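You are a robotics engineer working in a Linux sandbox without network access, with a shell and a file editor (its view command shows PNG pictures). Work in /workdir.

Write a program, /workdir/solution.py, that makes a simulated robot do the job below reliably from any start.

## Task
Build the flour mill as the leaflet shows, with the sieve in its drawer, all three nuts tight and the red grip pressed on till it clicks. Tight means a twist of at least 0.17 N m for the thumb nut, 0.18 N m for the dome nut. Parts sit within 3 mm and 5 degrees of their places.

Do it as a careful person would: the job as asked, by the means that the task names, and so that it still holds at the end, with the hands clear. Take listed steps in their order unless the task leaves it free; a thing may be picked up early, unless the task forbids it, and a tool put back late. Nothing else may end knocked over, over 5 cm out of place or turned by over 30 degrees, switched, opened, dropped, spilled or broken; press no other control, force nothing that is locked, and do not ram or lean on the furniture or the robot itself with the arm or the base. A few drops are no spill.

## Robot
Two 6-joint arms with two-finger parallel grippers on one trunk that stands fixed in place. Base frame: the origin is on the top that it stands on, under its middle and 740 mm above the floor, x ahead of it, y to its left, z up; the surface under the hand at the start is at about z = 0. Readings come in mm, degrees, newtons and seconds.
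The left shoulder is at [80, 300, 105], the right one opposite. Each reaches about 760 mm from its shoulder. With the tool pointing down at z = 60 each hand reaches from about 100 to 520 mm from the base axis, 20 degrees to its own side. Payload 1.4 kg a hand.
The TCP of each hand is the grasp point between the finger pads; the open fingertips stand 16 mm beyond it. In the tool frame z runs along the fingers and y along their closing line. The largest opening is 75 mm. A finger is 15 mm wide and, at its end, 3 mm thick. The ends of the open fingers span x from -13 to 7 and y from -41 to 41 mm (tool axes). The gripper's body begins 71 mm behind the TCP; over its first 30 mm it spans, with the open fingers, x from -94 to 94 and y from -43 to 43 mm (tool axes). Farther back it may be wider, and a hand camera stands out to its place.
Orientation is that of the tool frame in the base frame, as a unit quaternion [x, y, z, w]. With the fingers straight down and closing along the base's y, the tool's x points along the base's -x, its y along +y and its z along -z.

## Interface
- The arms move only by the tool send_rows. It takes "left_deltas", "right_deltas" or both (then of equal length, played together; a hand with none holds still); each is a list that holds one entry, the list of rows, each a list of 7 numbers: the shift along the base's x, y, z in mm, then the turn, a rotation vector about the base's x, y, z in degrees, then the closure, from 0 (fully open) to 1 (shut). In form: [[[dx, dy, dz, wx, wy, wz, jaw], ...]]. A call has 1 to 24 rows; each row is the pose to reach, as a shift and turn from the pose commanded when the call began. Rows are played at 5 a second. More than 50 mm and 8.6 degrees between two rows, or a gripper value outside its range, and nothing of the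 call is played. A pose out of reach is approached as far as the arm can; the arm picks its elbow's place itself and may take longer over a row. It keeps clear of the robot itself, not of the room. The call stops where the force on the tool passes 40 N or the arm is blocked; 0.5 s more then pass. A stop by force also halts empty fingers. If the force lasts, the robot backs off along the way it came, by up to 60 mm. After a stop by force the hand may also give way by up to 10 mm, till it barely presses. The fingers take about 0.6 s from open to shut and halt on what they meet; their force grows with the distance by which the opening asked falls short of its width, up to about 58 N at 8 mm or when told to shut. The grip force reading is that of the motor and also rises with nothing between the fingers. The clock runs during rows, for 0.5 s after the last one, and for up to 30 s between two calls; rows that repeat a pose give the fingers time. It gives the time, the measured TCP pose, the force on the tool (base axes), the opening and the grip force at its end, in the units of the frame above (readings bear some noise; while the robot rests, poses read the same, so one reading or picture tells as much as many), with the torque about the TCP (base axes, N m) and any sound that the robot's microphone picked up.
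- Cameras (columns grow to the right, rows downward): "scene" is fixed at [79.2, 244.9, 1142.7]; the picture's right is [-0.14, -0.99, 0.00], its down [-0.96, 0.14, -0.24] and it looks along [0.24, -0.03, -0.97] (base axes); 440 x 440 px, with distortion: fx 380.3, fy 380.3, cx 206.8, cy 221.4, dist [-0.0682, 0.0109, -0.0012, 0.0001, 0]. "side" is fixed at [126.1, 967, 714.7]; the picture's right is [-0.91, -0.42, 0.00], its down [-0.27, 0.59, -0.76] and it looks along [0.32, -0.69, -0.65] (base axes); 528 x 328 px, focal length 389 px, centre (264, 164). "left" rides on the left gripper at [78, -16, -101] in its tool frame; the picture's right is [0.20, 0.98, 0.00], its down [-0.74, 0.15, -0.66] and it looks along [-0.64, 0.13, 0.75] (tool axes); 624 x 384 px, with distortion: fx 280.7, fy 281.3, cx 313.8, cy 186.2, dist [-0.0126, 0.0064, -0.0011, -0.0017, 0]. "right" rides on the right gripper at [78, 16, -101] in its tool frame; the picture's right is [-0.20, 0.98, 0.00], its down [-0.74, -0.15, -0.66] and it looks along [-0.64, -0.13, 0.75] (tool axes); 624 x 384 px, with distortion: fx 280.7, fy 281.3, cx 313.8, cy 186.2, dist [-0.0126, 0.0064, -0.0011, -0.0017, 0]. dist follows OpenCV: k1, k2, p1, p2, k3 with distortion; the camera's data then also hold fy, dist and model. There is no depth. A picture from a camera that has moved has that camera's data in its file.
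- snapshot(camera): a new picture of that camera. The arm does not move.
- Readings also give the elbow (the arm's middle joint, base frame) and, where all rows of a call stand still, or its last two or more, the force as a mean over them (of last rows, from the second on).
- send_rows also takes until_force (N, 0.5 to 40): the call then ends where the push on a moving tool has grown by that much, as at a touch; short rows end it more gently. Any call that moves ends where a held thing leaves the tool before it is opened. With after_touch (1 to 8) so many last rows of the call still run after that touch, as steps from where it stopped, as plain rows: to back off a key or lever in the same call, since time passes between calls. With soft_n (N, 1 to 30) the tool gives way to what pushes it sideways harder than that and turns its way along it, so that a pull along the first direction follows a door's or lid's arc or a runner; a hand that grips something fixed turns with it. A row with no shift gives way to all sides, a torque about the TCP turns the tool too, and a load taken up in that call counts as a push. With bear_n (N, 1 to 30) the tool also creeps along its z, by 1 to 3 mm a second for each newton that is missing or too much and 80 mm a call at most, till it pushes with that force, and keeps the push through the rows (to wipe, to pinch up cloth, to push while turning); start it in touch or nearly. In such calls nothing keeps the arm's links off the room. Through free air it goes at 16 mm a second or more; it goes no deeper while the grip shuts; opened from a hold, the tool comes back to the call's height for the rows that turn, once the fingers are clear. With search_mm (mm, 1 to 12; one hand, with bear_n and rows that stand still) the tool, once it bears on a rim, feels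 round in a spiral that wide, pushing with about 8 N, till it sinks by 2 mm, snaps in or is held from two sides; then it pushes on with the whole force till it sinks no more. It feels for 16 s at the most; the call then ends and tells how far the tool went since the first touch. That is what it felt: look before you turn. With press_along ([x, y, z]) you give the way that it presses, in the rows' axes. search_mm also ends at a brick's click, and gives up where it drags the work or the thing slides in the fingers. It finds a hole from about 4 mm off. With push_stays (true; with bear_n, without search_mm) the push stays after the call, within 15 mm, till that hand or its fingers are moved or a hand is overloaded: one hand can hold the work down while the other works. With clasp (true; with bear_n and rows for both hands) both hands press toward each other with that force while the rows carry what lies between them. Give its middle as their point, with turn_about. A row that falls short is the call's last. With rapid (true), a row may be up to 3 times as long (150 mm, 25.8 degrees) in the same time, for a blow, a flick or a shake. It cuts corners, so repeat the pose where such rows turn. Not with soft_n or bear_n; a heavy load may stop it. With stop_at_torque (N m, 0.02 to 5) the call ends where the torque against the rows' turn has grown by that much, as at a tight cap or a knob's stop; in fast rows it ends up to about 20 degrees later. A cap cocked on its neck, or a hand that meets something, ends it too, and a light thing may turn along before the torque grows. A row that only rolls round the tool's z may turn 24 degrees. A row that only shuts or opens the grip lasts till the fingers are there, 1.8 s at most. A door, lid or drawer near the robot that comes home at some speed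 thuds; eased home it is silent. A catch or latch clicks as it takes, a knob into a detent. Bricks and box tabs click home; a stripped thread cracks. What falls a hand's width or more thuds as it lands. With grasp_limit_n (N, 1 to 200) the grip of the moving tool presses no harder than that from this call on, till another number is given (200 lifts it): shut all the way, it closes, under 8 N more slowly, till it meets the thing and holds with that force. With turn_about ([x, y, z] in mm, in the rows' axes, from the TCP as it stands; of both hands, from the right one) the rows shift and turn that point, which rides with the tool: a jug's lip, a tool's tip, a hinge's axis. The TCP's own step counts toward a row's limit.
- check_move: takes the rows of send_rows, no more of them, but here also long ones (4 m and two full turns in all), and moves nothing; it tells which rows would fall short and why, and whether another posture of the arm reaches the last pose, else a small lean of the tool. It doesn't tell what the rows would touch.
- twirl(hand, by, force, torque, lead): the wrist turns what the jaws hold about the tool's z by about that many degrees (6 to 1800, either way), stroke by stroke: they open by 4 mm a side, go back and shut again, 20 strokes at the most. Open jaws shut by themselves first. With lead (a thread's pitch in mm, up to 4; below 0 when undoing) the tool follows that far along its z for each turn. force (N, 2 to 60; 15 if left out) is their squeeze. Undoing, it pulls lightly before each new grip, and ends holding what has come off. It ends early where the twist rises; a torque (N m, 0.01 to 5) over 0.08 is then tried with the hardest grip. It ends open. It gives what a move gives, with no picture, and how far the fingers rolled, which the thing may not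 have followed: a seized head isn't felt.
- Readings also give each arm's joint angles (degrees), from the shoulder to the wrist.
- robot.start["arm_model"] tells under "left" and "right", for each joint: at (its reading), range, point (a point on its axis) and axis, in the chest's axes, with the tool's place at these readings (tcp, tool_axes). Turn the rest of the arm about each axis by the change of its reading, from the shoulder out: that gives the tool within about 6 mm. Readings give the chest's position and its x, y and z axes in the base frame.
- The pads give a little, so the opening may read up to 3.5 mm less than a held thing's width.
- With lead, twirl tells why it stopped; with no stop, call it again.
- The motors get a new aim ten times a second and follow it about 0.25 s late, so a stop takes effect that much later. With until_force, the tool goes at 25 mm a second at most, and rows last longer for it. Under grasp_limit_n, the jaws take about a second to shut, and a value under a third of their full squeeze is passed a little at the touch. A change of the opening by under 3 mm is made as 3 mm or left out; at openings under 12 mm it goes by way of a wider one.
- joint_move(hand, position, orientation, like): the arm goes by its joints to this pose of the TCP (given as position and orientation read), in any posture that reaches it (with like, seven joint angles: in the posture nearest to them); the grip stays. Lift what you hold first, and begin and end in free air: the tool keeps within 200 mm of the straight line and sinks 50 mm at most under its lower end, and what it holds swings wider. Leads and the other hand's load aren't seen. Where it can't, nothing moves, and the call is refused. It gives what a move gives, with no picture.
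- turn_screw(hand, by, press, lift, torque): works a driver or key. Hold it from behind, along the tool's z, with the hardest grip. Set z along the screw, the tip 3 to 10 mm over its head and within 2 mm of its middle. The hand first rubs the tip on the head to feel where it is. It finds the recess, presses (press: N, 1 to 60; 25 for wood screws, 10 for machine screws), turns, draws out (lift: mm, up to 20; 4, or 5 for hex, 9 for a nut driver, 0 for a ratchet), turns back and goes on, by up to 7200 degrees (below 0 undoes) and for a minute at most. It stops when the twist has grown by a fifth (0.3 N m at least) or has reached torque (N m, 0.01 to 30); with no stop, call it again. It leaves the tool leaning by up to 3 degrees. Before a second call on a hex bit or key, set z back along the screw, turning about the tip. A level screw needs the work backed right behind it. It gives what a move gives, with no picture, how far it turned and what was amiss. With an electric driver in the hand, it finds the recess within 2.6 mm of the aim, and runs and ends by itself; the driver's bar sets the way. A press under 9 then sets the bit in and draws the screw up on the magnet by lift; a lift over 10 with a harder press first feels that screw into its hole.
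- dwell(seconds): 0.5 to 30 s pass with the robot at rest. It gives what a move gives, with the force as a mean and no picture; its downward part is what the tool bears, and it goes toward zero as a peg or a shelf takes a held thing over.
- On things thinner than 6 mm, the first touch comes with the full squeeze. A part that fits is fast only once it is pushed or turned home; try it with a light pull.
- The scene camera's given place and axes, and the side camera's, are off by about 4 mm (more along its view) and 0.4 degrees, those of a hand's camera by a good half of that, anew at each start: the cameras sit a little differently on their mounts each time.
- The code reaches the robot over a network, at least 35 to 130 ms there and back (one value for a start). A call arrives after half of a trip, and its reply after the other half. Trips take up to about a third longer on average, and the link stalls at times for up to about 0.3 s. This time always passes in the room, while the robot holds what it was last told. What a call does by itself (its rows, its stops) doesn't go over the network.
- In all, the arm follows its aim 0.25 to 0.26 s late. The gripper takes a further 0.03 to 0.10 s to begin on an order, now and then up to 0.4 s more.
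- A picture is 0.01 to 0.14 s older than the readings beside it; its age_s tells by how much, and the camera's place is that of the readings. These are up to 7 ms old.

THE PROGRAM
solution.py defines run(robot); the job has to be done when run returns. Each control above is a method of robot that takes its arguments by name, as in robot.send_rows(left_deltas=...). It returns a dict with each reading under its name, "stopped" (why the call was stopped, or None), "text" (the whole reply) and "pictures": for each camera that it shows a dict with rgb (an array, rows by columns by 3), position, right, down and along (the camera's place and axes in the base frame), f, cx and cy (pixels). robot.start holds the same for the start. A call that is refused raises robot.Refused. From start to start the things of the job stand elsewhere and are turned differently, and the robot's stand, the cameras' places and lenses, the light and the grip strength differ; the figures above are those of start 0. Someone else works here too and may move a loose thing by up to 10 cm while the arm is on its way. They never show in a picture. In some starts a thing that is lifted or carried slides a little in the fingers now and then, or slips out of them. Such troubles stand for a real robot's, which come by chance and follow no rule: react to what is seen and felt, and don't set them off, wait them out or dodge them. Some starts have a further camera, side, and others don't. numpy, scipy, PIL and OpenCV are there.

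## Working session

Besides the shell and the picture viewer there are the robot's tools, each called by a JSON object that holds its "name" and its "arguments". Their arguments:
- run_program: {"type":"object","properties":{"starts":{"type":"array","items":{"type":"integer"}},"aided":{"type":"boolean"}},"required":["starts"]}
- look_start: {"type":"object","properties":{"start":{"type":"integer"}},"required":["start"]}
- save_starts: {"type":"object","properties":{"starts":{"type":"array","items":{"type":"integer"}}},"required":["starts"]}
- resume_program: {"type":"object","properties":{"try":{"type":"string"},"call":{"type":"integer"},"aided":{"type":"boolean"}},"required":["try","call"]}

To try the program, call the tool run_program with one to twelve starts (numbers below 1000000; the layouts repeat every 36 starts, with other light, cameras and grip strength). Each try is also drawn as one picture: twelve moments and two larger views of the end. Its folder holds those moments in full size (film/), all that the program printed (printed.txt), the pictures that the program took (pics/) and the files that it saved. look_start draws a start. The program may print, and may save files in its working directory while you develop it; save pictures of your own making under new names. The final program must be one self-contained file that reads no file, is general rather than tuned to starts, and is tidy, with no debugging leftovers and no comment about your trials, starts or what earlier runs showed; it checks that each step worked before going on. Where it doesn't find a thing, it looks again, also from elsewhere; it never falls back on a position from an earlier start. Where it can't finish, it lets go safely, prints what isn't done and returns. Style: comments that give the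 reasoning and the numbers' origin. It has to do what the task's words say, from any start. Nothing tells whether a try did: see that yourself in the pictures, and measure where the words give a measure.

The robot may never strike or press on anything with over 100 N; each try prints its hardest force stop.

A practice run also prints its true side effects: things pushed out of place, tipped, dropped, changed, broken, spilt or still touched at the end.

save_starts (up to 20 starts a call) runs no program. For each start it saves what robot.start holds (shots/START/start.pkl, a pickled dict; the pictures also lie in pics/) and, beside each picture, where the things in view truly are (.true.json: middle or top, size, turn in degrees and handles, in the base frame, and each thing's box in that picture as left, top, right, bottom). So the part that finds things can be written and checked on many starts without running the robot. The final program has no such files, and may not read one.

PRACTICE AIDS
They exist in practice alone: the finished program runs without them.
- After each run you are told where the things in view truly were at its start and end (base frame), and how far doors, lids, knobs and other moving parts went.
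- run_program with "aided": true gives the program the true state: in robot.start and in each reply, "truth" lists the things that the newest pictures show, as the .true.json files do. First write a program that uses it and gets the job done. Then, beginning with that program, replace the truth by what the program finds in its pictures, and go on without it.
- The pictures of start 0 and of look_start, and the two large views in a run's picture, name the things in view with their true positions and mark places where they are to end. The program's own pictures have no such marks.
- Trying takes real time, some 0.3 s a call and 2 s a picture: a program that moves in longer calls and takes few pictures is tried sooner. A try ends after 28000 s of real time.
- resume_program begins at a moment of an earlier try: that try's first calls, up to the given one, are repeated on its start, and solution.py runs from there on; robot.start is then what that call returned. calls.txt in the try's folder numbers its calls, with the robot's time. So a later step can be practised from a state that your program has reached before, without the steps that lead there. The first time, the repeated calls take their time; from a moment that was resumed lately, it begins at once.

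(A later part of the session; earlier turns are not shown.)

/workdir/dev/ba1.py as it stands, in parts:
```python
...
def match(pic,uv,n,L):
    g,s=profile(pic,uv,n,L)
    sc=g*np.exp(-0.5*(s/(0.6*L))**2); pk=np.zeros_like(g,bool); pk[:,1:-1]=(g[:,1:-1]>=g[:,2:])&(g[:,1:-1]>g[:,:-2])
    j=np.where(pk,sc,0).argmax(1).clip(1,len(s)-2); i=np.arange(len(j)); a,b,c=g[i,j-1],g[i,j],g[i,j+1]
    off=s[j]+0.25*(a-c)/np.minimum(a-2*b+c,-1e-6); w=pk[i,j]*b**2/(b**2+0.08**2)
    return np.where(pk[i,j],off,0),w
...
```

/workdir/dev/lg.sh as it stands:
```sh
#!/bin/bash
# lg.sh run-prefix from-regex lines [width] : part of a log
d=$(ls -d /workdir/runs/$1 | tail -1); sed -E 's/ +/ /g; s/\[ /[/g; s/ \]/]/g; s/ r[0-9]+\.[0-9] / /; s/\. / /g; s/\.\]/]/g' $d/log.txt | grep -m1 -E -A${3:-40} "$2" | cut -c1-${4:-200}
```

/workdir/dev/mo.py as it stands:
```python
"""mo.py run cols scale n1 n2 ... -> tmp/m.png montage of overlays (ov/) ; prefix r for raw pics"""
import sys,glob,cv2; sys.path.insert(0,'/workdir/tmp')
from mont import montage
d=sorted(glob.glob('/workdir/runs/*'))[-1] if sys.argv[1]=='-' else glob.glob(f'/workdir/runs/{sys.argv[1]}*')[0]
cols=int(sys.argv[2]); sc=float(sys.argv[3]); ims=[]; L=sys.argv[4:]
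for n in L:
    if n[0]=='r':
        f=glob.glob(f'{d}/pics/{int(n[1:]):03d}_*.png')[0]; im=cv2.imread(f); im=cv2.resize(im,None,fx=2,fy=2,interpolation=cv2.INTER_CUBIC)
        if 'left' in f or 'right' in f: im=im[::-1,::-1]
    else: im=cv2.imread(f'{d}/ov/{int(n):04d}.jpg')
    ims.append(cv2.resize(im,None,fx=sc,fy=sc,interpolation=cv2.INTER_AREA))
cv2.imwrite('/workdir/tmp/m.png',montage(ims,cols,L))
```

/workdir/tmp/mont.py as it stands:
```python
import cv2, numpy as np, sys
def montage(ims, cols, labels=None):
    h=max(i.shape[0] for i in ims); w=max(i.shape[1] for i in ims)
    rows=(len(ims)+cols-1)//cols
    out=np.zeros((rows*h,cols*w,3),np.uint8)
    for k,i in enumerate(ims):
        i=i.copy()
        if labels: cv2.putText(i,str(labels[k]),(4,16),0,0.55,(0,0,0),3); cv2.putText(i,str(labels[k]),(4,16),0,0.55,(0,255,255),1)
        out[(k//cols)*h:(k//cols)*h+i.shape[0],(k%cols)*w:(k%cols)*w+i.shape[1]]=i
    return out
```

View /workdir/tmp/m.png

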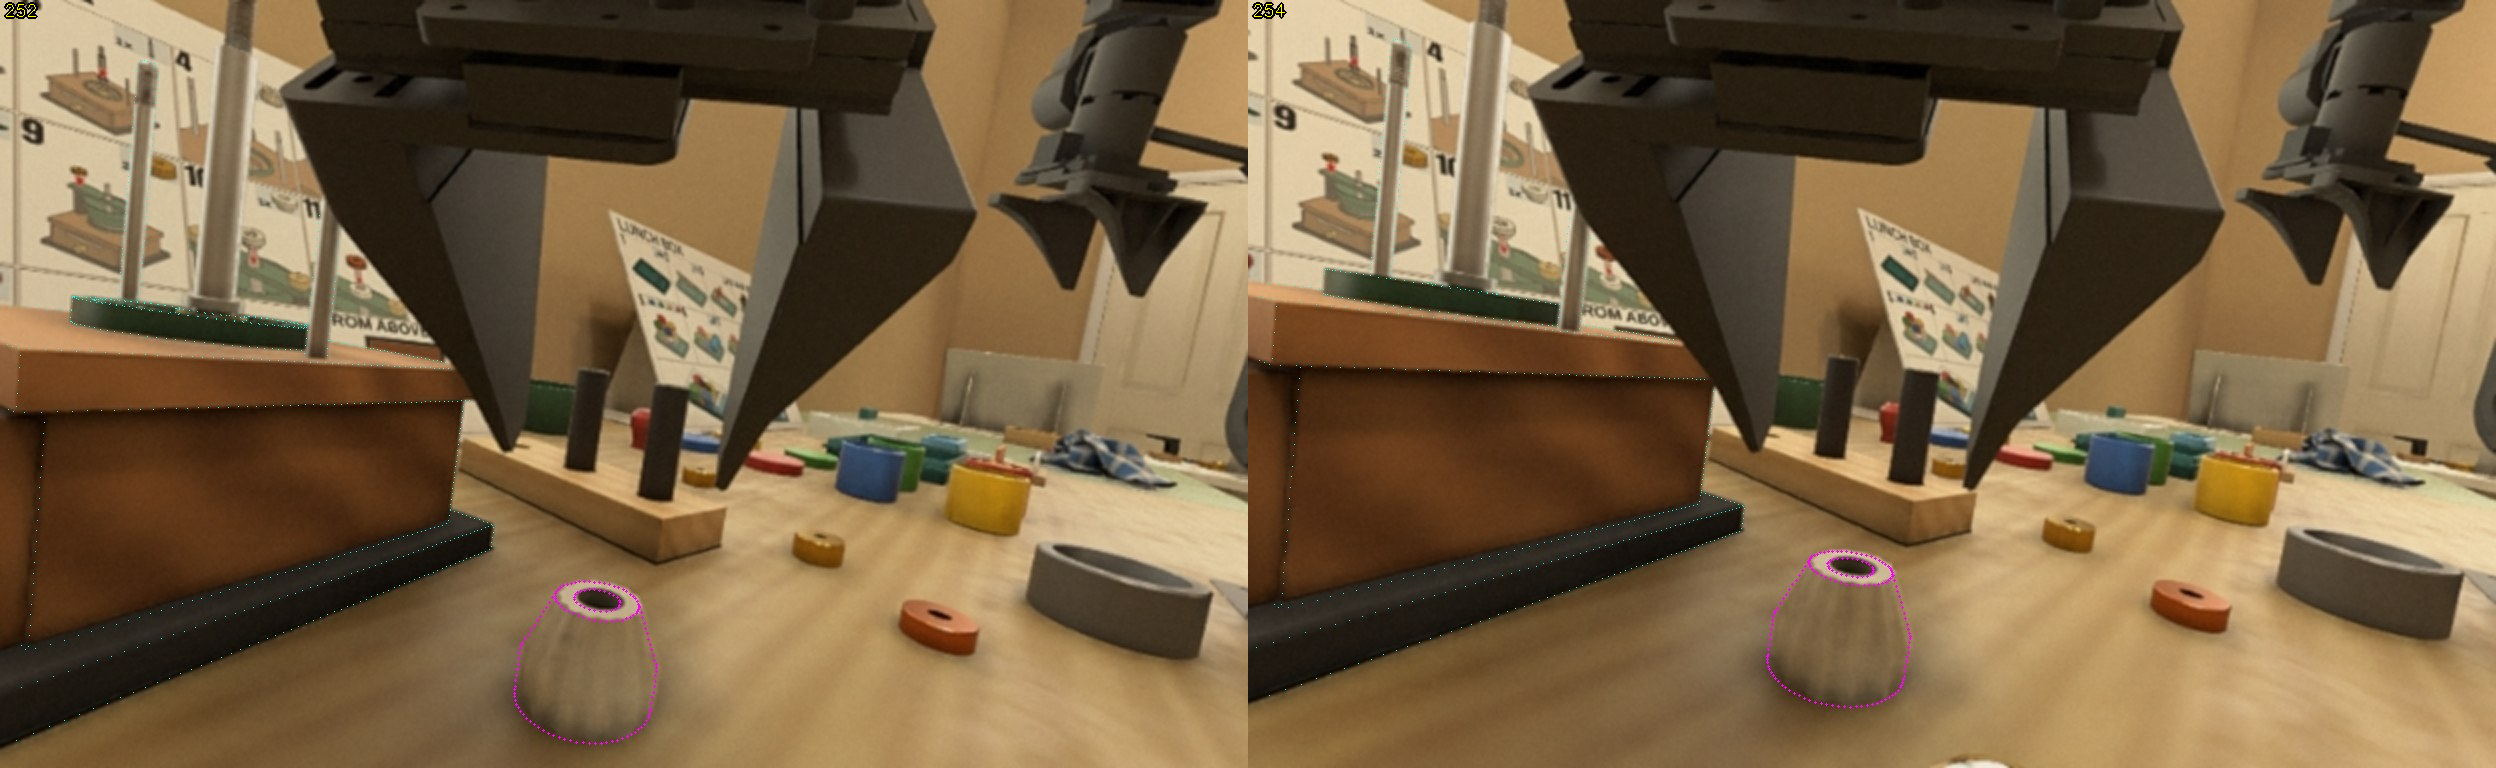

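```bash
cd /workdir; dev/lg.sh 044_start42 '=== 4' 50 190
```

```text
=== 4 the cone
 * way cone 8.0 right 45 [np.float64(5.1)]
179 t=325.1 l 23 d [-263.7 439.7 48.4 31 29.5 -3.1] j0.75 got [-261.5 440 48.2] [31.3 29.7 -3.2] z 237.3 w 19.0 0.1 F [-0.7 -1 -0.4] M [0.01, -0.01, -0.05] 
180 t=326.1 r 1 d [0 0 0 0 0 0] j0.31 got [0.3 -0.2 0] [-0.1 -0 0.2] z 239.0 w 50.9 0.0 F [0 -0 0] M [-0.01, 0.03, -0.02] 
181 t=330.8 r 19 d [253.6 354.6 -167.6 28.1 -38.4 -31.9] j0.31 got [253.7 354.5 -166.3] [28.2 -38.5 -31.5] z 72.7 w 50.9 0.0 F [3 0.6 1.3] M [-0.07, 0.08, 0.06] 
182 look 0.9s pillar n120 e0.81 f0.61 s7 d5.1 | hopper n273 e0.82 f0.64 s2 d3.2 | cone n134 e0.63 f0.81 s9 d1.9
183 t=333.6 r 5 d [-0.9 4.4 -39.4 -0 0.2 0.3] j0.31 {'until_force': 14} got [-1.5 4.5 -39.7] [-0 -0.1 0] z 33.0 w 50.9 0.1 F [0.3 -1.5 -0.1] M [-0.02, 0.06, 0.04] 
184 look 1.0s rack n258 e0.84 f0.49 s6 d1.3 | cone n166 e0.57 f0.30 s5 d2.3
185 t=335.4 r 3 d [0.2 0 -17.4 -0 -0.2 0.2] j0.31 {'until_force': 14} got [1.4 -0.5 -17] [0.1 0 0] z 16.0 w 50.9 0.0 F [0.7 0.3 0.5] M [-0.02, 0.01, 0.01] 
186 look 0.8s rack n279 e0.87 f0.47 s2 d1.0 | cone n153 e0.67 f0.05 s1 d1.6
187 t=336.8 r 2 d [-0.4 0.1 -5.3 -0 0 -0] j0.31 got [-1.5 0 -6.3] [-0.1 -0 -0] z 9.7 w 50.9 0.0 F [0.5 -0.4 0.5] M [-0.03, 0.04, 0.01] 
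188 t=338.3 r 1 d [0 0 0 0 0 0] j1.00 got [0.8 0.5 0] [0.1 0 0] z 9.7 w 34.2 53.4 F [-1.2 -0.7 0.7] M [0.02, 0.02, 0.0] 
189 look 1.1s cone WIDE n81 e0.74 f0.02 s1 d3.6
190 t=340.3 r 5 d [0.9 -0.2 30.8 -0.1 -0.3 -0] j1.00 got [-3.2 -0.7 24.3] [-0.4 1 -0] z 34.0 w 34.2 53.2 F [0.7 -0.2 -1.5] M [-0.02, 0.04, 0.02] 
191 look 1.0s cone n147 e0.65 f0.07 s2 d1.5
192 t=341.8 r 2 d [-3.3 -0.7 6.5 -0.4 1.1 0] j1.00 got [-3 -1.6 6.3] [-0.3 1 0] z 40.3 w 34.2 52.6 F [3 0.4 -1.3] M [0.01, 0.01, -0.03] 
193 look 0.8s cone n146 e0.66 f0.13 s1 d1.1
194 t=348.2 r 24 d [-32.8 337.6 192.7 2.7 -5 35.1] j1.00 got [-29.2 337.1 197.6] [2.9 -5.6 35.4] z 237.9 w 34.2 53.5 F [1.7 2 1.6] M [-0.02, 0.02, 0.04] 
195 t=349.4 r 3 d [-0.2 2.3 -9.3 -2.3 2.1 -0.1] j1.00 got [-1.1 2.1 -8.4] [-2.3 2 -0.2] z 229.5 w 34.2 53.3 F [4.2 6.1 3.8] M [-0.09, 0.02, 0.05] 
196 look 0.9s case n80 e0.68 f-1.00 s2 d1.3 | cone n146 e0.66 f0.39 s1 d0.4 | shaft n106 e0.60 f-1.00 s0 d0.3
197 t=350.8 r 2 d [1.7 1.7 -5.2 0 -0 -0] j1.00 got [1.7 2 -8.7] [-0.4 0.3 0] z 220.8 w 34.2 53.4 F [-0.7 -0.6 -1.7] M [0.02, -0.02, 0.02] 
198 t=352.0 r 2 d [-0.2 -0.8 -2.8 0.7 0 -0.1] j1.00 {'until_force': 7} got [0.2 -1.4 -3] [-0.4 0.4 -0.1] z 217.8 w 34.2 52.5 F [-0.4 -1.2 -1] M [-0.01, -0.02, -0.01] ["stopped in row 2 (righ
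199 look 1.1s case n125 e0.74 f-1.00 s22 d2.4 | cone n145 e0.68 f0.39 s0 d0.1 | crank n93 e0.65 f0.71 s7 d2.3 | shaft n107 e0.65 f-1.00 s6 d0.5
200 t=353.5 r 2 d [1.6 -0 -1.7 0.9 -0.5 -0.3] j1.00 got [1.8 0.4 -5.5] [0.5 -0.2 -0.2] z 212.3 w 34.2 53.0 F [-0.8 -0.1 0.3] M [-0.04, -0.01, 0.01] 
201 t=354.5 r 2 d [-0.8 -0.5 3.3 -0 0 -0] j1.00 got [-0.7 -0.6 4.5] [0.3 -0.1 0.1] z 216.8 w 34.2 53.3 F [0.2 -0.8 -1.3] M [0.01, -0.01, 0.05] 
 * aligned [0 -0.1 3.8 -0.1 0.1 -0]
202 t=357.1 r 10 d [0 0 -13.5 0 0 0] j1.00 got [0.2 0.4 -14.4] [-0.3 0.2 -0.1] z 202.4 w 34.2 52.8 F [0.8 1.7 1] M [0.0, 0.0, 0.05] 
 * sank to [0.5 -0.4 -10.6 -0.3 0.4 -0.1]
203 t=358.1 r 5 d [-0.9 -0.1 -16.6 0.4 -0.2 0.1] j1.00 {'until_force': 7} got [0 -1.2 -3.9] [0 0 0] z 198.5 w 34.2 52.8 F [1.5 1.4 1.5] M [-0.01, -0.02, -0.03] ["stopped in row 2 (right hand
204 t=359.5 r 4 d [0.1 -0.1 10.1 -0 0 -0] j1.00 got [-0.7 0 11.9] [1 -0.8 0.1] z 210.4 w 34.2 53.1 F [-1.3 -2.4 -2.1] M [0.04, 0.0, 0.0] 
205 t=360.9 r 4 d [-0.8 1.1 20.4 0.4 -0.2 0.2] j1.00 got [0.4 0.7 19.7] [0.1 0.1 0.1] z 230.1 w 34.2 52.8 F [-0.7 -3.1 -1.5] M [0.03, -0.03, -0.02] 
 * TROUBLE the cone does not go on
 in fit_part bring lower | truth: 
206 t=362.4 r 2 d [-0.2 0.2 -0 0 0 0] j1.00 got [0.3 1.2 0.4] [0.1 -0.1 0] z 230.5 w 34.0 52.2 F [-4.3 -6.4 -5.6] M [0.02, -0.03, -0.01] 
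207 look 0.9s case n74 e0.67 f-1.00 s4 d2.6 | cone n148 e0.65 f0.38 s0 d0.2 | shaft n100 e0.57 f-1.00 s2 d0.8
208 t=363.8 r 2 d [-0.3 -0.6 -7.4 -0 0 -0] j1.00 got [-0.6 -0.2 -14.7] [-0.8 0.5 0.1] z 215.8 w 34.0 52.9 F [0.8 1.4 1.1] M [-0.01, 0.01, -0.02] 
209 look 1.0s case n101 e0.67 f-1.00 s2 d0.7 | cone n146 e0.67 f0.41 s0 d0.1 | crank n79 e0.74 f0.71 s4 d2.1 | shaft n107 e0.65 f-1.00 s1 d0.3
 * aligned [-0.3 0.4 2.4 0 0.5 -0.1]
210 t=366.9 r 10 d [0 0 -13.5 0 0 0] j1.00 got [-1.5 -0.1 -11.6] [0.1 -0.1 0] z 204.2 w 34.0 52.6 F [2.5 3.5 2.9] M [-0.12, 0.1, 0.07] 
 * sank to [-0.8 1.2 -8.5 0 0.1 -0]
211 t=367.9 r 5 d [1.1 -0.4 -18.6 0 -0.1 0] j1.00 {'until_force': 7} got [1.1 -1.2 -6] [-0.1 0.1 -0.2] z 198.2 w 34.0 52.5 F [0.3 -0.6 -1.2] M [-0.04, -0.05, 0.01] ["stopped in row 2 (right 
212 t=369.3 r 4 d [0.1 -0.1 10.1 -0 0 -0] j1.00 got [-0.1 0.2 15] [1 -0.9 0.1] z 213.2 w 34.0 52.0 F [-0.5 -1.8 -1.2] M [0.01, 0.0, 0.0] 
213 t=370.7 r 4 d [0.3 0.9 20.6 0.2 -0.2 0.2] j1.00 got [0.4 0.6 17.5] [0 0.1 -0.1] z 230.7 w 34.0 52.4 F [0.2 0.3 -0.9] M [0.0, -0.01, -0.01] 
 * TROUBLE the cone does not go on
 in fit_part bring lower | truth: 
214 t=372.3 r 2 d [-0.1 0.1 -0 0 0 -0] j1.00 got [0.3 0.3 2.3] [0.1 -0.2 -0] z 233.0 w 34.0 52.2 F [-0.7 -1.5 -2.3] M [-0.03, 0.01, 0.0] 
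215 look 1.0s case n71 e0.64 f-1.00 s4 d2.3 | cone n146 e0.66 f0.46 s0 d0.3 | shaft n98 e0.58 f-1.00 s2 d0.7
216 t=373.7 r 2 d [-0.6 -0.4 -9.1 -1.1 0.8 0.6] j1.00 got [-0.7 -0.2 -7.5] [-0.9 1.1 0.5] z 225.5 w 34.0 52.8 F [-0.3 1.3 0] M [-0.02, 0.0, -0.03] 
217 t=374.7 r 3 d [-0.2 -0.5 -7.2 -0.2 -0.1 0.2] j1.00 {'until_force': 7} got [-0.7 0 -5.7] [-0.5 0.2 0.1] z 219.8 w 34.0 52.5 F [1.2 1.6 0.6] M [0.0, 0.01, -0.02] ["stopped in row 2 (right 
218 look 1.4s case n97 e0.66 f-1.00 s9 d0.8 | cone n145 e0.66 f0.42 s0 d0.1 | crank n83 e0.75 f0.68 s5 d2.4 | shaft n115 e0.66 f-1.00 s3 d0.2
219 t=376.2 r 2 d [1.6 -0.3 -3.3 0 0 -0] j1.00 got [1.4 0.6 -1.9] [0 -0.1 -0] z 217.9 w 34.0 52.4 F [1.3 1.1 0] M [0.01, 0.03, 0.0] 
```

```bash
cd /workdir; cat > dev/lg.sh <<'EOF'
#!/bin/bash
# lg.sh run-prefix from-regex lines [width] : part of a log (short form)
d=$(ls -d /workdir/runs/$1 | tail -1); python3 /workdir/dev/short.py $d/log.txt | grep -m1 -E -A${3:-40} "$2" | cut -c1-${4:-200}
EOF
cat > dev/short.py <<'EOF'
import sys,re
def R(m):
    return '['+' '.join(('%d'%round(float(x))) for x in m.group(1).split())+']'
try:
  for l in open(sys.argv[1]):
    l=re.sub(r' +',' ',l.rstrip()).replace('[ ','[').replace(' ]',']')
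    m=re.match(r'(\d+) t=(\S+) r\S+ (\w) (\d+) d \[([^\]]*)\] j(\S+) (.*?)got \[([^\]]*)\] \[([^\]]*)\] z (\S+) w (\S+) (\S+) F \[([^\]]*)\] M \[([^\]]*)\] ?(.*)',l)
    if m:
        n,t,h,k,d,j,o,g,gr,z,w,gf,F,M,rest=m.groups(); d=[float(x) for x in d.split()]; g=[float(x) for x in g.split()]
        f=lambda v:','.join('%g'%round(x,1 if abs(x)<10 else 0) for x in v).replace('-0,','0,')
        rot=sum(x*x for x in d[3:])**.5; gr=sum(float(x)**2 for x in gr.split())**.5
        o=re.sub(r"[{}' ]",'',o); rest=re.sub(r'.*stopped in row (\d+).*\] ?',r'STOP\1 ',rest)
        l=f"{n} {h}{k} d {f(d[:3])}"+(f" r{rot:.0f}/{gr:.0f}" if rot>1.5 or gr>1.5 else '')+f" got {f(g)} z{float(z):.0f} w{w}{'c' if j=='1.00' else ''} F{','.join('%d'%round(float(x)) for x in F.split())} {o} {rest}"
    else:
        l=re.sub(r'look \S+s ','L ',l); l=re.sub(r' f-1.00','',l); l=re.sub(r'([ef])0\.',r'\1.',l); l=re.sub(r'\. ',' ',l).replace('.]',']').replace('np.float64','')
    print(l)
except BrokenPipeError: pass
EOF
dev/lg.sh 044_start38 'way drawer' 24 170; echo; dev/lg.sh 044_start4 'site' 42 170
```

```text
 * way drawer 0.9 left 5 [(0.8)]
111 l1 d 0,0,0 got 0.3,-0.1,0.1 z155 w28.6 F0,0,0  ['head pan, tilt: [3.9, 61.1]']
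112 l10 d -149,207,-45 r25/25 got -149,206,-46 z109 w28.6 F1,0,1  ['head pan, tilt: [3.9, 61.1]']
113 L drawer n387 e.74 f.36 s36 d2.7 | bridge n173 e.83 f.69 s3 d1.0
114 l5 d 0.9,-0.5,-38 got 0.8,-0.2,-37 z72 w28.6 F0,0,0 until_force:14 ['head pan, tilt: [3.9, 61.1]']
115 L drawer n546 e.68 f.49 s14 d0.9 | bridge n169 e.84 f.69 s1 d0.7
116 l3 d -0.1,-0.1,-19 got 0.8,-0.4,-8.6 z64 w28.6 F1,-1,10 until_force:14 ['head pan, tilt: [3.9, 61.1]']
117 L drawer n584 e.68 f.51 s4 d0.5 | bridge n169 e.84 f.70 s1 d0.8
118 l2 d -0.5,0.4,-14 got -0.2,-0.5,-1.2 z62 w28.6 F-1,1,20  ['head pan, tilt: [3.9, 61.1]']
119 l1 d 0,0,0 got 1.8,-3.7,2.1 z64 w4.7c F0,0,23  ['head pan, tilt: [3.9, 61.1]']
120 l1 d 0,0,0 got 0.3,-0.3,-1.1 z63 w28.6 F0,0,22  ['head pan, tilt: [3.9, 61.1]']
 * TROUBLE the drawer is not between the fingers
 in fit_drawer fetch pick take_hold shut_on | truth: drawer at [262.0, 216.0, 29.0] y-175.0 t6
121 l6 d 0,0,24 r0/3 got -4.1,4.1,-2.1 z61 w28.6 F0,1,0  ['head pan, tilt: [3.9, 61.1]']
122 l1 d 0,0,0 got -0.1,0.7,-0.1 z61 w40.6 F0,0,0  ['head pan, tilt: [3.9, 61.1]']
123 l4 d -1.5,-0.6,44 got -0.9,0.2,43 z104 w40.6 F0,0,-1  ['head pan, tilt: [3.9, 61.1]']
125 l8 d -34,-157,123 r17/17 got -33,-156,124 z228 w40.6 F-2,1,-1  ['head pan, tilt: [3.9, 61.1]']
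127 l14 d 91,178,0 r81/81 got 90,176,0.8 z229 w40.6 F0,0,1  ['head pan, tilt: [3.9, 61.1]']
CRASH Traceback (most recent call last):
 File "/workdir/dev/mill.py", line 2811, in insist
 return step(world)
 File "/workdir/dev/mill.py", line 2373, in fit_drawer
 slide_in(fetch(world, drawer, lambda space, g: plan_lane(space, case.pose, g)))
 ~~~~~^^^^^^^^^^^^^^^^^^^^^^^^^^^^^^^^^^^^^^^^^^^^^^^^^^^^^^^^^^^^^^^^
 File "/workdir/dev/mill.py", line 2045, in fetch

 * site 6.9 [427.2 138.7] -87 to [411.2 138.7] -167 []
55 l1 d 0,0,0 got -0.4,0.7,0.6 z96 w74.5 F0,0,0  
56 l14 d 171,-113,53 r9/10 got 170,-113,57 z153 w74.5 F0,1,0  
57 L case n715 e.66 f.74 s2 d1.0 | rack n79 e.69 f.51 s1 d0.6 | pillar n74 e.84 f.29 s0 d0.2
58 l5 d -0.5,0.2,-36 got 0.7,-0.3,-41 z112 w74.5 F1,0,2 until_force:14 
59 L case n912 e.67 f.65 s1 d0.6 | rack n74 e.72 f.35 s1 d0.5
60 l3 d 0.1,-0.2,-15 got 0.9,-0.5,-13 z99 w74.5 F2,0,1 until_force:14 
61 L case n972 e.64 f.70 s1 d0.2 | rack n68 e.71 f.29 s0 d0.3
62 l2 d 0.1,0.5,-9.6 got -0.1,-0.2,-9 z90 w74.5 F-2,1,-1  
63 l2 d 0,0.5,-0.7 got 0.3,0.9,-0.6 z89 w74.5 F0,0,1  
64 l1 d 0,0,0 got 0.3,0.1,0.1 z89 w69.8c F-2,0,0  
65 l4 d 0,0,26 r0/2 got -1.2,2.5,2.3 z92 w69.8c F-2,0,-11  
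 * case [-11.8 -4.4 -0] -78 -24
66 l12 d -4.8,-7.2,0 r32/29 got -5.7,13,3.5 z95 w68.6c F-2,5,-9  
67 L case BAD n970 e.17 f.60 s2 d2.1 | rack BAD n34 e.58 f.02 s8 d3.0 | pillar n78 e.68 f.36 s10 d3.3
 * case [-3.8 -25.8 -0] -50 -24
68 l7 d -10,-12,0 r18/14 got -6.7,-26,14 z110 w0.8c F0,0,1  STOP4 stopped in row 4 (left hand): the held thing left the tool; the commanded pose is now the measured one
 * TROUBLE the case has slipped out of the fingers
 in fit_drawer make_site shift_case send | truth: case at [420.0, 146.0, 85.0] y-105.0 t0
69 l2 d 0,0,0 got 0.1,-0.1,0.1 z110 w0.8c F0,0,0  
70 l1 d 0,0,0 got -0.3,-0.4,0 z110 w12.9 F0,0,0  
71 l2 d -0.1,-0.5,14 got 0.1,-0.1,14 z124 w12.9 F-2,1,-1  
73 l19 d -182,-24,106 r115/115 got -181,-25,106 z230 w12.9 F1,-1,0  
75 l14 d 86,180,0 r81/81 got 86,180,0.2 z230 w12.9 F0,0,-1  
 * took case 2.66
 * found case [418.5 146.8 -0] moved 16
 * site 6.1 [418.5 146.8] -105 to [418.5 146.8] -158 []
78 l1 d 0,0,0 got 0,0.2,0 z230 w74.9 F1,0,1  
79 l11 d 101,-136,-80 r25/25 got 99,-135,-77 z153 w74.9 F0,-1,1  
80 L case n711 e.70 f.73 s1 d0.8 | rack n83 e.69 f.50 s0 d0.5 | pillar n45 e.79 f.26 s0 d0.2
81 l5 d 0,-0.5,-35 got 0.8,-0.6,-40 z114 w74.9 F2,0,1 until_force:14 
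82 L case n906 e.69 f.71 s1 d0.7 | rack n37 e.64 f.37 s0 d0.1
83 l3 d 0.1,-0.1,-15 got -0.2,0,-14 z100 w74.9 F2,-1,1 until_force:14 
84 L case n968 e.67 f.67 s0 d0.3
85 l2 d -0.1,1,-9.8 got -1.1,1,-8.6 z91 w74.9 F1,0,1  
86 l2 d 0.9,-0.4,-1.1 got 0.8,-0.1,0 z91 w74.9 F-1,0,0  
87 l1 d 0,0,0 got 0.7,0.1,-0.6 z90 w69.8c F1,0,1  
88 l4 d 0,0,26 r0/2 got -0.1,-0.5,2.8 z93 w69.8c F-6,0,-13  
 * case [2.6 -1.1 -0] -52 -24
89 l11 d 2.8,-6.2,0 r29/19 got 3.7,-3,20 z113 w0.0c F0,0,0  STOP7 stopped in row 7 (left hand): the held thing left the tool; the commanded pose is now the measured one
 * TROUBLE the case has slipped out of the fingers
 in fit_drawer make_site shift_case send | truth: case at [419.0, 154.0, 85.0] y-112.0 t0
90 l2 d 0,0,0 got 0,0,0.1 z113 w0.0c F0,0,0  
```

```bash
cd /workdir; export PYTHONPATH=$PYTHONPATH:/workdir/tmp:/workdir/dev:/workdir/src OMP_NUM_THREADS=1; python dev/mo.py 044_start38 2 0.7 113 117; cp tmp/m.png tmp/m1.png;  python dev/mo.py 044_start4/ 2 0.7 61 67 2>/dev/null || python - <<'EOF'
import cv2,sys
sys.path.insert(0,'/workdir/tmp')
from mont import montage
ims=[cv2.resize(cv2.imread(f'/workdir/runs/044_start4/ov/{n:04d}.jpg'),None,fx=.7,fy=.7,interpolation=cv2.INTER_AREA) for n in (61,67)]
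cv2.imwrite('/workdir/tmp/m.png',montage(ims,2,['61','67']))
EOF
python - <<'EOF'
import cv2,numpy as np
cv2.imwrite('/workdir/tmp/m.png',np.vstack([cv2.imread('/workdir/tmp/m1.png'),cv2.imread('/workdir/tmp/m.png')]))
EOF
grep -h "head pan" runs/044_start*/log.txt | grep -o "head pan[^']*" | sort | uniq -c; grep -E "^(64|65|66|87|88) " runs/044_start4/log.txt | grep -o "w [0-9.]* [0-9.]*"
```

```text
     82 head pan, tilt: [3.9, 61.1]
w 69.8 56.3
w 69.8 56.1
w 68.6 49.8
w 69.8 56.2
w 69.8 55.8
```

View /workdir/tmp/m.png

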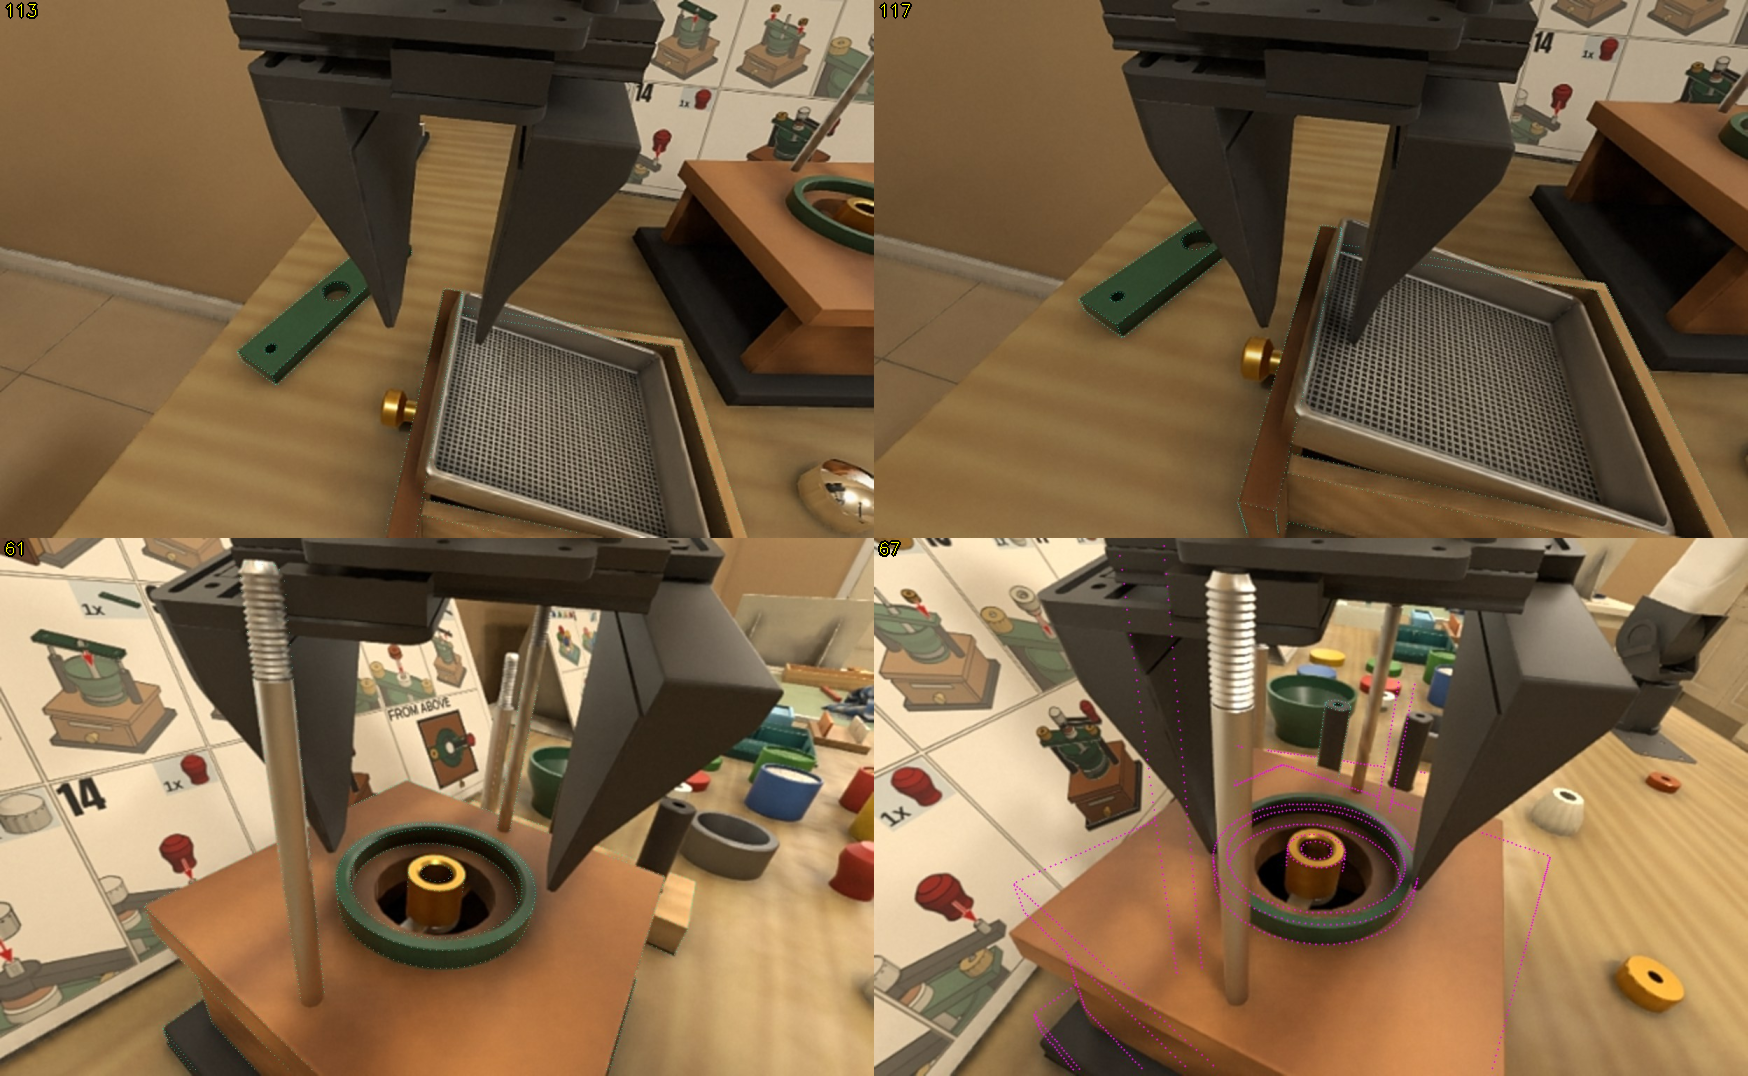

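```bash
cd /workdir; sed -i "s/l=f\"{n} {h}{k}/rest=re.sub(r\"\\\\['head pan[^']*'\\\\]\",'',rest); l=f\"{n} {h}{k}/" dev/short.py; dev/lg.sh 044_start38 '=== 1' 42 150
```

```text
=== 1 the sieve
 * way sieve 5.5 left 15 [(4.7)]
22 l1 d 0,0,0 got -0.1,0.1,0.1 z237 w18.5 F0,0,0  
23 l19 d 278,-309,-155 r36/36 got 277,-309,-152 z85 w18.5 F2,0,2  
24 L crank n107 e.65 f.67 s1 d1.4 | sieve n267 e.64 f.46 s3 d0.9
25 l5 d 0.9,0.5,-38 got 0.8,0.3,-38 z48 w18.5 F0,-1,0 until_force:14 
26 L bridge n244 e.88 f.66 s4 d3.1 | sieve n354 e.55 f.42 s9 d0.5
27 l3 d 0.2,-0.2,-19 got 0.8,0.5,-19 z29 w18.5 F-1,1,1 until_force:14 
28 L bridge n274 e.83 f.63 s3 d2.3 | sieve n431 e.51 f.41 s9 d1.4
29 l2 d -0.5,-0.7,-5.6 got -0.9,-0.8,-6.5 z22 w18.5 F0,0,1  
30 l1 d 0,0,0 got -0.3,-0.3,-0.7 z22 w2.1c F2,0,1  
31 L sieve n392 e.57 f.43 s6 d0.4
32 l5 d 0.3,-0.3,32 got -1.5,0.4,26 z47 w2.1c F0,0,-1  
33 L sieve WIDE n390 e.69 f.42 s1 d2.2
34 l2 d -2.1,0.1,8.1 got -2.2,0.1,8.2 z55 w2.1c F0,0,0  
35 L sieve n389 e.62 f.39 s0 d0.4
36 l24 d -87,-60,26 r89/89 got -84,-61,32 z87 w2.1c F0,0,0  
37 L drawer n59 e.70 f.29 s0 d0.2 | case n214 e.70 f.57 s4 d2.0 | sieve n387 e.71 f.53 s1 d0.4 | ring n64 e.71 f.39 s5 d1.7
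38 l2 d -0.9,0.7,-7 got -0.3,1,-7.1 z80 w2.1c F0,-1,-1  
39 l3 d -0.2,0,-5.7 got -1,0.1,-6.7 z74 w2.1c F0,-1,0 until_force:7 
40 L drawer n150 e.58 f.37 s2 d1.5 | case n189 e.66 f.59 s0 d0.4 | sieve n386 e.70 f.53 s1 d0.3 | ring n59 e.73 f.39 s2 d1.0
41 l2 d 0.9,-0.3,-1.7 got 0.4,-0.4,-1.1 z72 w2.1c F0,-1,0  
42 l2 d 0.7,0.1,-0.6 got 1,0.3,-1.7 z71 w2.1c F-4,0,-2  
 * aligned [0.2 0.1 1.6 0.3 0.5 0]
43 l7 d 0,0,-8.5 got 0.3,0.1,-2.5 z68 w2.1c F0,-1,5  
 * sank to [0.6 0.1 -1 0.2 0.2 0]
44 l24 d 0,0,0 got 0.9,0.4,-1.8 z66 w2.1c F1,-2,4  
 * felt [1.6 0.8 -3.1 1 0.1 0.1]
45 l2 d 0,0,1 got -0.1,0.1,0.1 z66 w2.1c F1,-2,4  
46 L drawer n172 e.58 f.54 s3 d0.5 | case n171 e.67 f.62 s1 d0.5 | sieve n343 e.68 f.49 s11 d0.1
 * end [1.8 0.8 -1 1.7 -0 0.3]
47 l2 d 0,0,2.9 got -0.1,0,0.2 z67 w2.1c F0,-1,2  
48 l1 d 0,0,0 got 0.1,0,0 z67 w10.1 F-1,0,0  
49 l2 d 1.3,0.5,11 got -1.4,0.6,7 z74 w10.1 F0,0,-1  
50 L drawer BAD n526 e.37 f.35 s6 d1.5 | case n194 e.70 f.57 s4 d1.2 | sieve n331 e.51 f.31 s11 d1.1 | ring n31 e.71 f.37 s1 d0.8
51 l3 d -1.1,0.6,22 got -0.3,0.4,23 z96 w10.1 F0,0,-1  
 * seated True [0.5 0.1 -0.4 1 1.5 -1]
--- done the sieve t=113 cpu 8 | case at [390.0, 35.0, 85.0] y-90.0 t0; sieve at [263.0, 207.0, 46.0] y-176.0 t14
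== checkpoint 02 call 51 real 210s
=== 2 the drawer
 * site 8.4 [387.1 38.2] -90 to [403.1 38.2] -172 []
52 l1 d 0,0,0 got -0.3,-0.1,0.9 z97 w74.6 F0,1,-1  
53 l10 d 85,-176,53 r22/22 got 86,-176,55 z153 w74.6 F0,0,0  Exception ignored on flushing sys.stdout:
BrokenPipeError: [Errno 32] Broken pipe
```

```bash
cd /workdir; python3 dev/short.py runs/044_start4/log.txt | grep -E -B2 -A1 '\* case \[' | tail -22 | cut -c1-130; for s in 0 38 42 7; do echo "# $s"; python3 dev/short.py runs/044_start$s/log.txt | grep -E -A1 '\* case \[' | grep -v '^--' | cut -c1-100; done
```

```text
88 l4 d 0,0,26 r0/2 got -0.1,-0.5,2.8 z93 w69.8c F-6,0,-13  
 * case [2.6 -1.1 -0] -52 -24
89 l11 d 2.8,-6.2,0 r29/19 got 3.7,-3,20 z113 w0.0c F0,0,0  STOP7 stopped in row 7 (left hand): the held thing left the tool; the 
--
108 l1 d 0,0,0 got 0.3,0,0 z88 w69.8c F-2,1,0  
109 l4 d 0,0,26 r0/2 got 0,-0.8,3.1 z92 w69.8c F-2,3,-13  
 * case [2.8 0.3 -0] -46 24
110 l12 d 1.9,-2.1,0 r32/28 got 6.5,1.8,1.7 z93 w68.2c F3,1,-9  
111 L case n891 e.63 f.66 s12 d5.3 | crank n156 e.55 f.54 s2 d1.7
 * case [-6.8 -0.9 -0] -29 35
112 l4 d 4.3,3.1,-26 r5/0 got 0.5,0.5,-1 z92 w68.2c F2,-1,4  
--
129 l1 d 0,0,0 got 0,0.1,0 z88 w69.8c F3,-2,2  
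130 l4 d 0,0,26 r0/2 got -0.7,-0.8,2.5 z91 w69.8c F-1,1,-11  
 * case [-12.1 16 -0] -34 24
131 l12 d -9.2,11,0 r32/27 got -8.9,8.4,2.3 z93 w69.0c F1,-2,-8  
132 L case BAD n881 e.37 f.54 s6 d3.3 | rack n104 e.71 f.31 s0 d0.4 | crank n171 e.56 f.59 s2 d0.8
 * case [-3.7 6.3 -0] -8 24
133 l4 d -2.7,5.4,0 r8/8 got -3.2,4.5,0.6 z94 w69.0c F2,-5,-7  
134 L case n880 e.43 f.56 s4 d3.6 | rack n109 e.82 f.43 s1 d0.8 | crank n175 e.55 f.57 s2 d0.8
 * case [-2 3.2 -0] -11 36
135 l4 d 0,-6.1,-26 r5/3 got -2.2,-1.5,-1.4 z92 w68.6c F2,-3,5  
# 0
 * case [1.8 15.2 -0] -54 24
60 l12 d 2,12,0 r32/28 got -0.2,11,3.4 z99 w68.4c F2,-1,-8  
 * case [-2 4.1 -0] -38 35
62 l4 d -0.9,-2.1,-26 r5/0 got -0.2,0.4,-1.6 z98 w68.4c F0,0,4  
 * case [2.9 0.6 -0] -39 12
79 l12 d 3.7,2,0 r31/28 got 5.9,4.2,0.9 z97 w68.5c F4,-1,-10  
 * case [-6.9 -3.1 -0] -11 12
81 l5 d -6.5,-1.4,0 r11/11 got -6.4,-0.4,0.5 z97 w68.5c F5,-2,-9  
 * case [-1.6 -2.9 -0] -1 12
83 l4 d 1.9,2,-26 r5/0 got 0.3,1.2,-1.7 z96 w68.5c F1,0,4  
# 38
 * case [18.1 -3.1 -0] -82 -24
62 l12 d 5.8,-1.4,0 r32/27 got 5.8,17,1 z95 w69.7c F-3,3,-7  
 * case [10.4 -18.9 -0] -57 -23
64 l10 d -4,-6.8,0 r26/27 got 3.9,-7.2,1.2 z96 w68.9c F-7,7,-11  
 * case [3.5 -14.2 0] -38 -14
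66 l5 d 8.3,19,-26 r6/2 got 1.5,1.7,-0.8 z95 w68.6c F0,0,1  
 * case [1.2 -0.3 -0] -45 24
83 l12 d -1,1.4,0 r33/27 got 1.9,3.3,0.2 z96 w68.4c F7,-5,-6  
 * case [-3.8 -1.4 -0] -26 34
85 l4 d 4,1,-26 r6/0 got 0.4,0.2,-1.6 z94 w68.4c F1,-1,2  
 * case [1.9 -0.4 -0] -19 24
101 l8 d 1.1,0.2,0 r20/16 got 1.2,2.2,-0.4 z95 w69.7c F3,-4,-6  
 * case [-1.4 -1 -0] -6 26
103 l3 d -1.6,-0.6,0 r6/7 got -2.1,1,0.5 z95 w68.6c F2,-2,-7  
 * case [-1.2 -1.3 -0] -5 32
105 l4 d 0.2,2.6,-26 r4/0 got 0.3,0.9,-1.2 z94 w68.6c F0,0,0  
# 42
 * case [-30.9 109.3 -0] 18 12
72 l12 d -23,79,0 r13/10 got -16,64,-0.4 z99 w68.6c F5,-5,-11  
 * case [-14.7 49.3 -0] 8 12
74 l8 d -17,47,0 r8/8 got -19,52,0 z99 w68.6c F3,-5,-13  
 * case [4.8 -0.9 -0] 0 12
76 l4 d 5.8,-11,-26 r4/1 got -0.4,-3.1,-2.2 z97 w68.6c F-3,2,0  
# 7
 * case [0.6 12 -0] -74 -24
77 l12 d 0.4,5.9,0 r32/30 got 7.9,21,0.6 z97 w69.7c F-4,4,-12  
 * case [-8 -7.3 -0] -45 -24
79 l6 d -5.7,0.1,0 r14/13 got -0.4,-2.8,0.2 z97 w69.7c F1,2,-10  
 * case [-8.2 -3.1 -0] -33 -23
81 l5 d 15,14,-26 r6/0 got 1.7,0.9,-1.9 z95 w69.7c F-5,4,-3  
 * case [1.9 16.6 -0] -30 24
98 l11 d 3.4,17,0 r30/27 got -0.3,14,0.8 z98 w68.6c F3,-5,-8  
 * case [2.8 6.9 -0] -13 34
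100 l4 d -3.4,-4.6,-26 r5/0 got -0.5,-0.5,-1.3 z97 w68.6c F-1,0,-1  
 * case [2.2 -0.1 -0] -15 12
117 l6 d 2.5,0.3,0 r15/11 got 4.2,1.1,-0.8 z96 w68.6c F1,-1,-8  
 * case [-3.5 0.6 -0] -4 12
119 l3 d -3.3,0.9,0 r4/3 got -2.2,0.9,0.4 z96 w68.6c F3,-2,-7  
 * case [-1.9 -0.4 -0] -1 12
121 l4 d 3.9,0.5,-26 r5/0 got 0.5,0.5,-1.4 z95 w68.6c F2,-1,1  
```

```bash
cd /workdir; dev/lg.sh 044_start4 'way ring' 48 150 2>/dev/null
```

```text
 * way ring 3.1 left 50 [(3.0)]
267 l1 d 0,0,0 got 0,0,0.1 z219 w74.9 F0,0,0  
268 l16 d -79,-279,-130 r16/15 got -78,-279,-127 z92 w74.9 F1,0,0  
269 L hopper n336 e.78 f.65 s4 d2.1 | ring n213 e.66 f.35 s1 d0.5 | bush n88 e.74 f.23 s3 d0.5
270 l5 d -1.2,-0.4,-38 got -1.5,0.2,-37 z55 w74.9 F0,-1,2 until_force:14 
271 L ring n363 e.60 f.36 s1 d0.7 | hopper n291 e.82 f.69 s6 d1.7
272 l3 d -0.1,0.3,-19 got 0,-0.6,-18 z37 w74.9 F0,1,1 until_force:14 
273 L ring n378 e.61 f.38 s0 d0.5 | hopper n119 e.84 f.76 s0 d0.2
274 l2 d -0.5,1.4,-7.9 got -1.1,1.5,-8.3 z28 w74.9 F0,0,1  
275 l1 d 0,0,0 got 0.8,0.6,-1 z27 w59.3c F0,0,0  
276 L ring n365 e.65 f.25 s1 d0.7
277 l5 d 0.9,-0.7,33 r1/4 got -7.8,11,7.8 z35 w59.3c F0,0,-4  
278 L ring n364 e.59 f.19 s1 d0.7
279 l3 d -7.8,11,7 r4/4 got -8.1,12,7.8 z43 w59.3c F0,0,-4  
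280 L ring n361 e.68 f.28 s0 d0.3
281 l3 d -8.2,12,1 r4/4 got -7.8,12,3.7 z47 w59.3c F0,0,-2  
282 L ring n362 e.70 f.30 s0 d0.2
283 l2 d -7.5,11,0.9 r4/4 got -6.5,10,2 z49 w59.3c F1,-1,-2  
284 l22 d 104,248,180 r14/15 got 104,240,186 z235 w59.3c F0,0,-2  
285 L case n77 e.69 s1 d0.8 | ring n365 e.62 f.54 s1 d0.4 | hopper n143 e.68 f.62 s0 d0.4 | shaft n74 e.72 s0 d0.2
286 l2 d 5.4,-3.2,5.2 r3/3 got 8.9,-2,2.8 z238 w59.3c F2,0,-2  
287 l2 d -3.5,-1.1,-2.3 got -4.3,-0.7,-2.7 z235 w59.3c F2,0,-1 until_force:7 
288 L case n63 e.70 s1 d0.5 | ring n363 e.69 f.54 s1 d0.4 | hopper n132 e.70 f.66 s0 d0.2 | shaft n72 e.65 s0 d0.0 | bush n37 e.81 f.46 s1 d0.6
289 l2 d 0.5,-0.3,-2.2 got 0.2,0.2,-1.6 z234 w59.3c F1,2,-2  
290 l2 d 0.3,-0.6,-0.4 got -0.2,-1.1,-0.5 z233 w59.3c F1,0,-2  
291 l2 d 0.5,0.5,0.1 got 0.2,0.4,0 z233 w59.3c F0,0,-2  
 * aligned [-0.1 -0.3 2.4 0.4 0 -0.1]
292 l11 d 0,0,-14 got 1.2,-0.3,-14 z219 w59.3c F2,0,-2  
 * sank to [0.8 0.5 -11.2 0.3 0.3 -0.1]
293 l22 d -1.1,1.1,-102 got -3.1,0.8,-97 z122 w59.3c F0,0,-2 until_force:7 
294 l3 d -5.6,3.5,1.5 r3/1 got -0.5,1.8,1.3 z124 w59.3c F-1,-1,-4  
295 l16 d 3.4,-0.2,114 r1/3 got -1.3,-0.3,112 z235 w59.3c F-1,0,-4  
 * TROUBLE the ring does not go on
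 in fit_part bring lower | truth:
296 l2 d 0,0,-0 got 0.1,0.6,0 z235 w59.3c F-1,0,-4  
297 L case n75 e.70 s0 d0.5 | ring n369 e.59 f.55 s0 d0.5 | hopper n145 e.68 f.60 s0 d0.9 | shaft n73 e.68 s0 d0.3
298 l2 d 4.5,-1.8,5.3 r3/3 got 6.1,-0.8,3.6 z239 w59.3c F-1,-1,-5  
299 l2 d -1.8,-1.2,-3.2 got -2.7,-0.9,-3.1 z236 w59.3c F1,0,-3 until_force:7 
300 L case n63 e.71 s1 d0.6 | ring n358 e.68 f.52 s2 d0.5 | hopper n132 e.70 f.64 s0 d0.3 | shaft n72 e.63 s0 d0.1 | bush n37 e.80 f.44 s1 d0.6
301 l2 d 0.8,-0.3,-2.4 got 0.9,-0.2,-0.7 z235 w59.3c F0,0,-2  
302 l2 d -0.3,-0.2,-1.7 got -0.2,-0.1,-2.9 z232 w59.3c F1,2,-1  
 * aligned [-0.1 0.1 1.3 0.5 0.1 0.2]
303 l11 d 0,0,-14 got -0.3,0.1,-14 z218 w59.3c F1,0,-2  
 * sank to [-0.1 0 -12.5 0.6 -0.1 0.2]
304 l22 d -0.3,0.4,-101 got -1.9,0.5,-97 z121 w59.3c F0,0,-2 until_force:7 
305 L case n581 e.69 f.54 s2 d1.0 | rack BAD n35 e.38 f.36 s0 d0.1 | ring n339 e.57 f.19 s3 d0.8
306 l2 d 1.9,1.2,-6.8 got 1.1,0.5,-7.8 z114 w59.3c F0,0,-1  
307 l2 d 0.8,0.2,1 got 0.1,0.4,0.1 z114 w59.3c F-1,0,-3  
308 l2 d 0.7,-0.2,0.9 got 0.2,-0.1,-0.4 z113 w59.3c F-2,0,-4  
```

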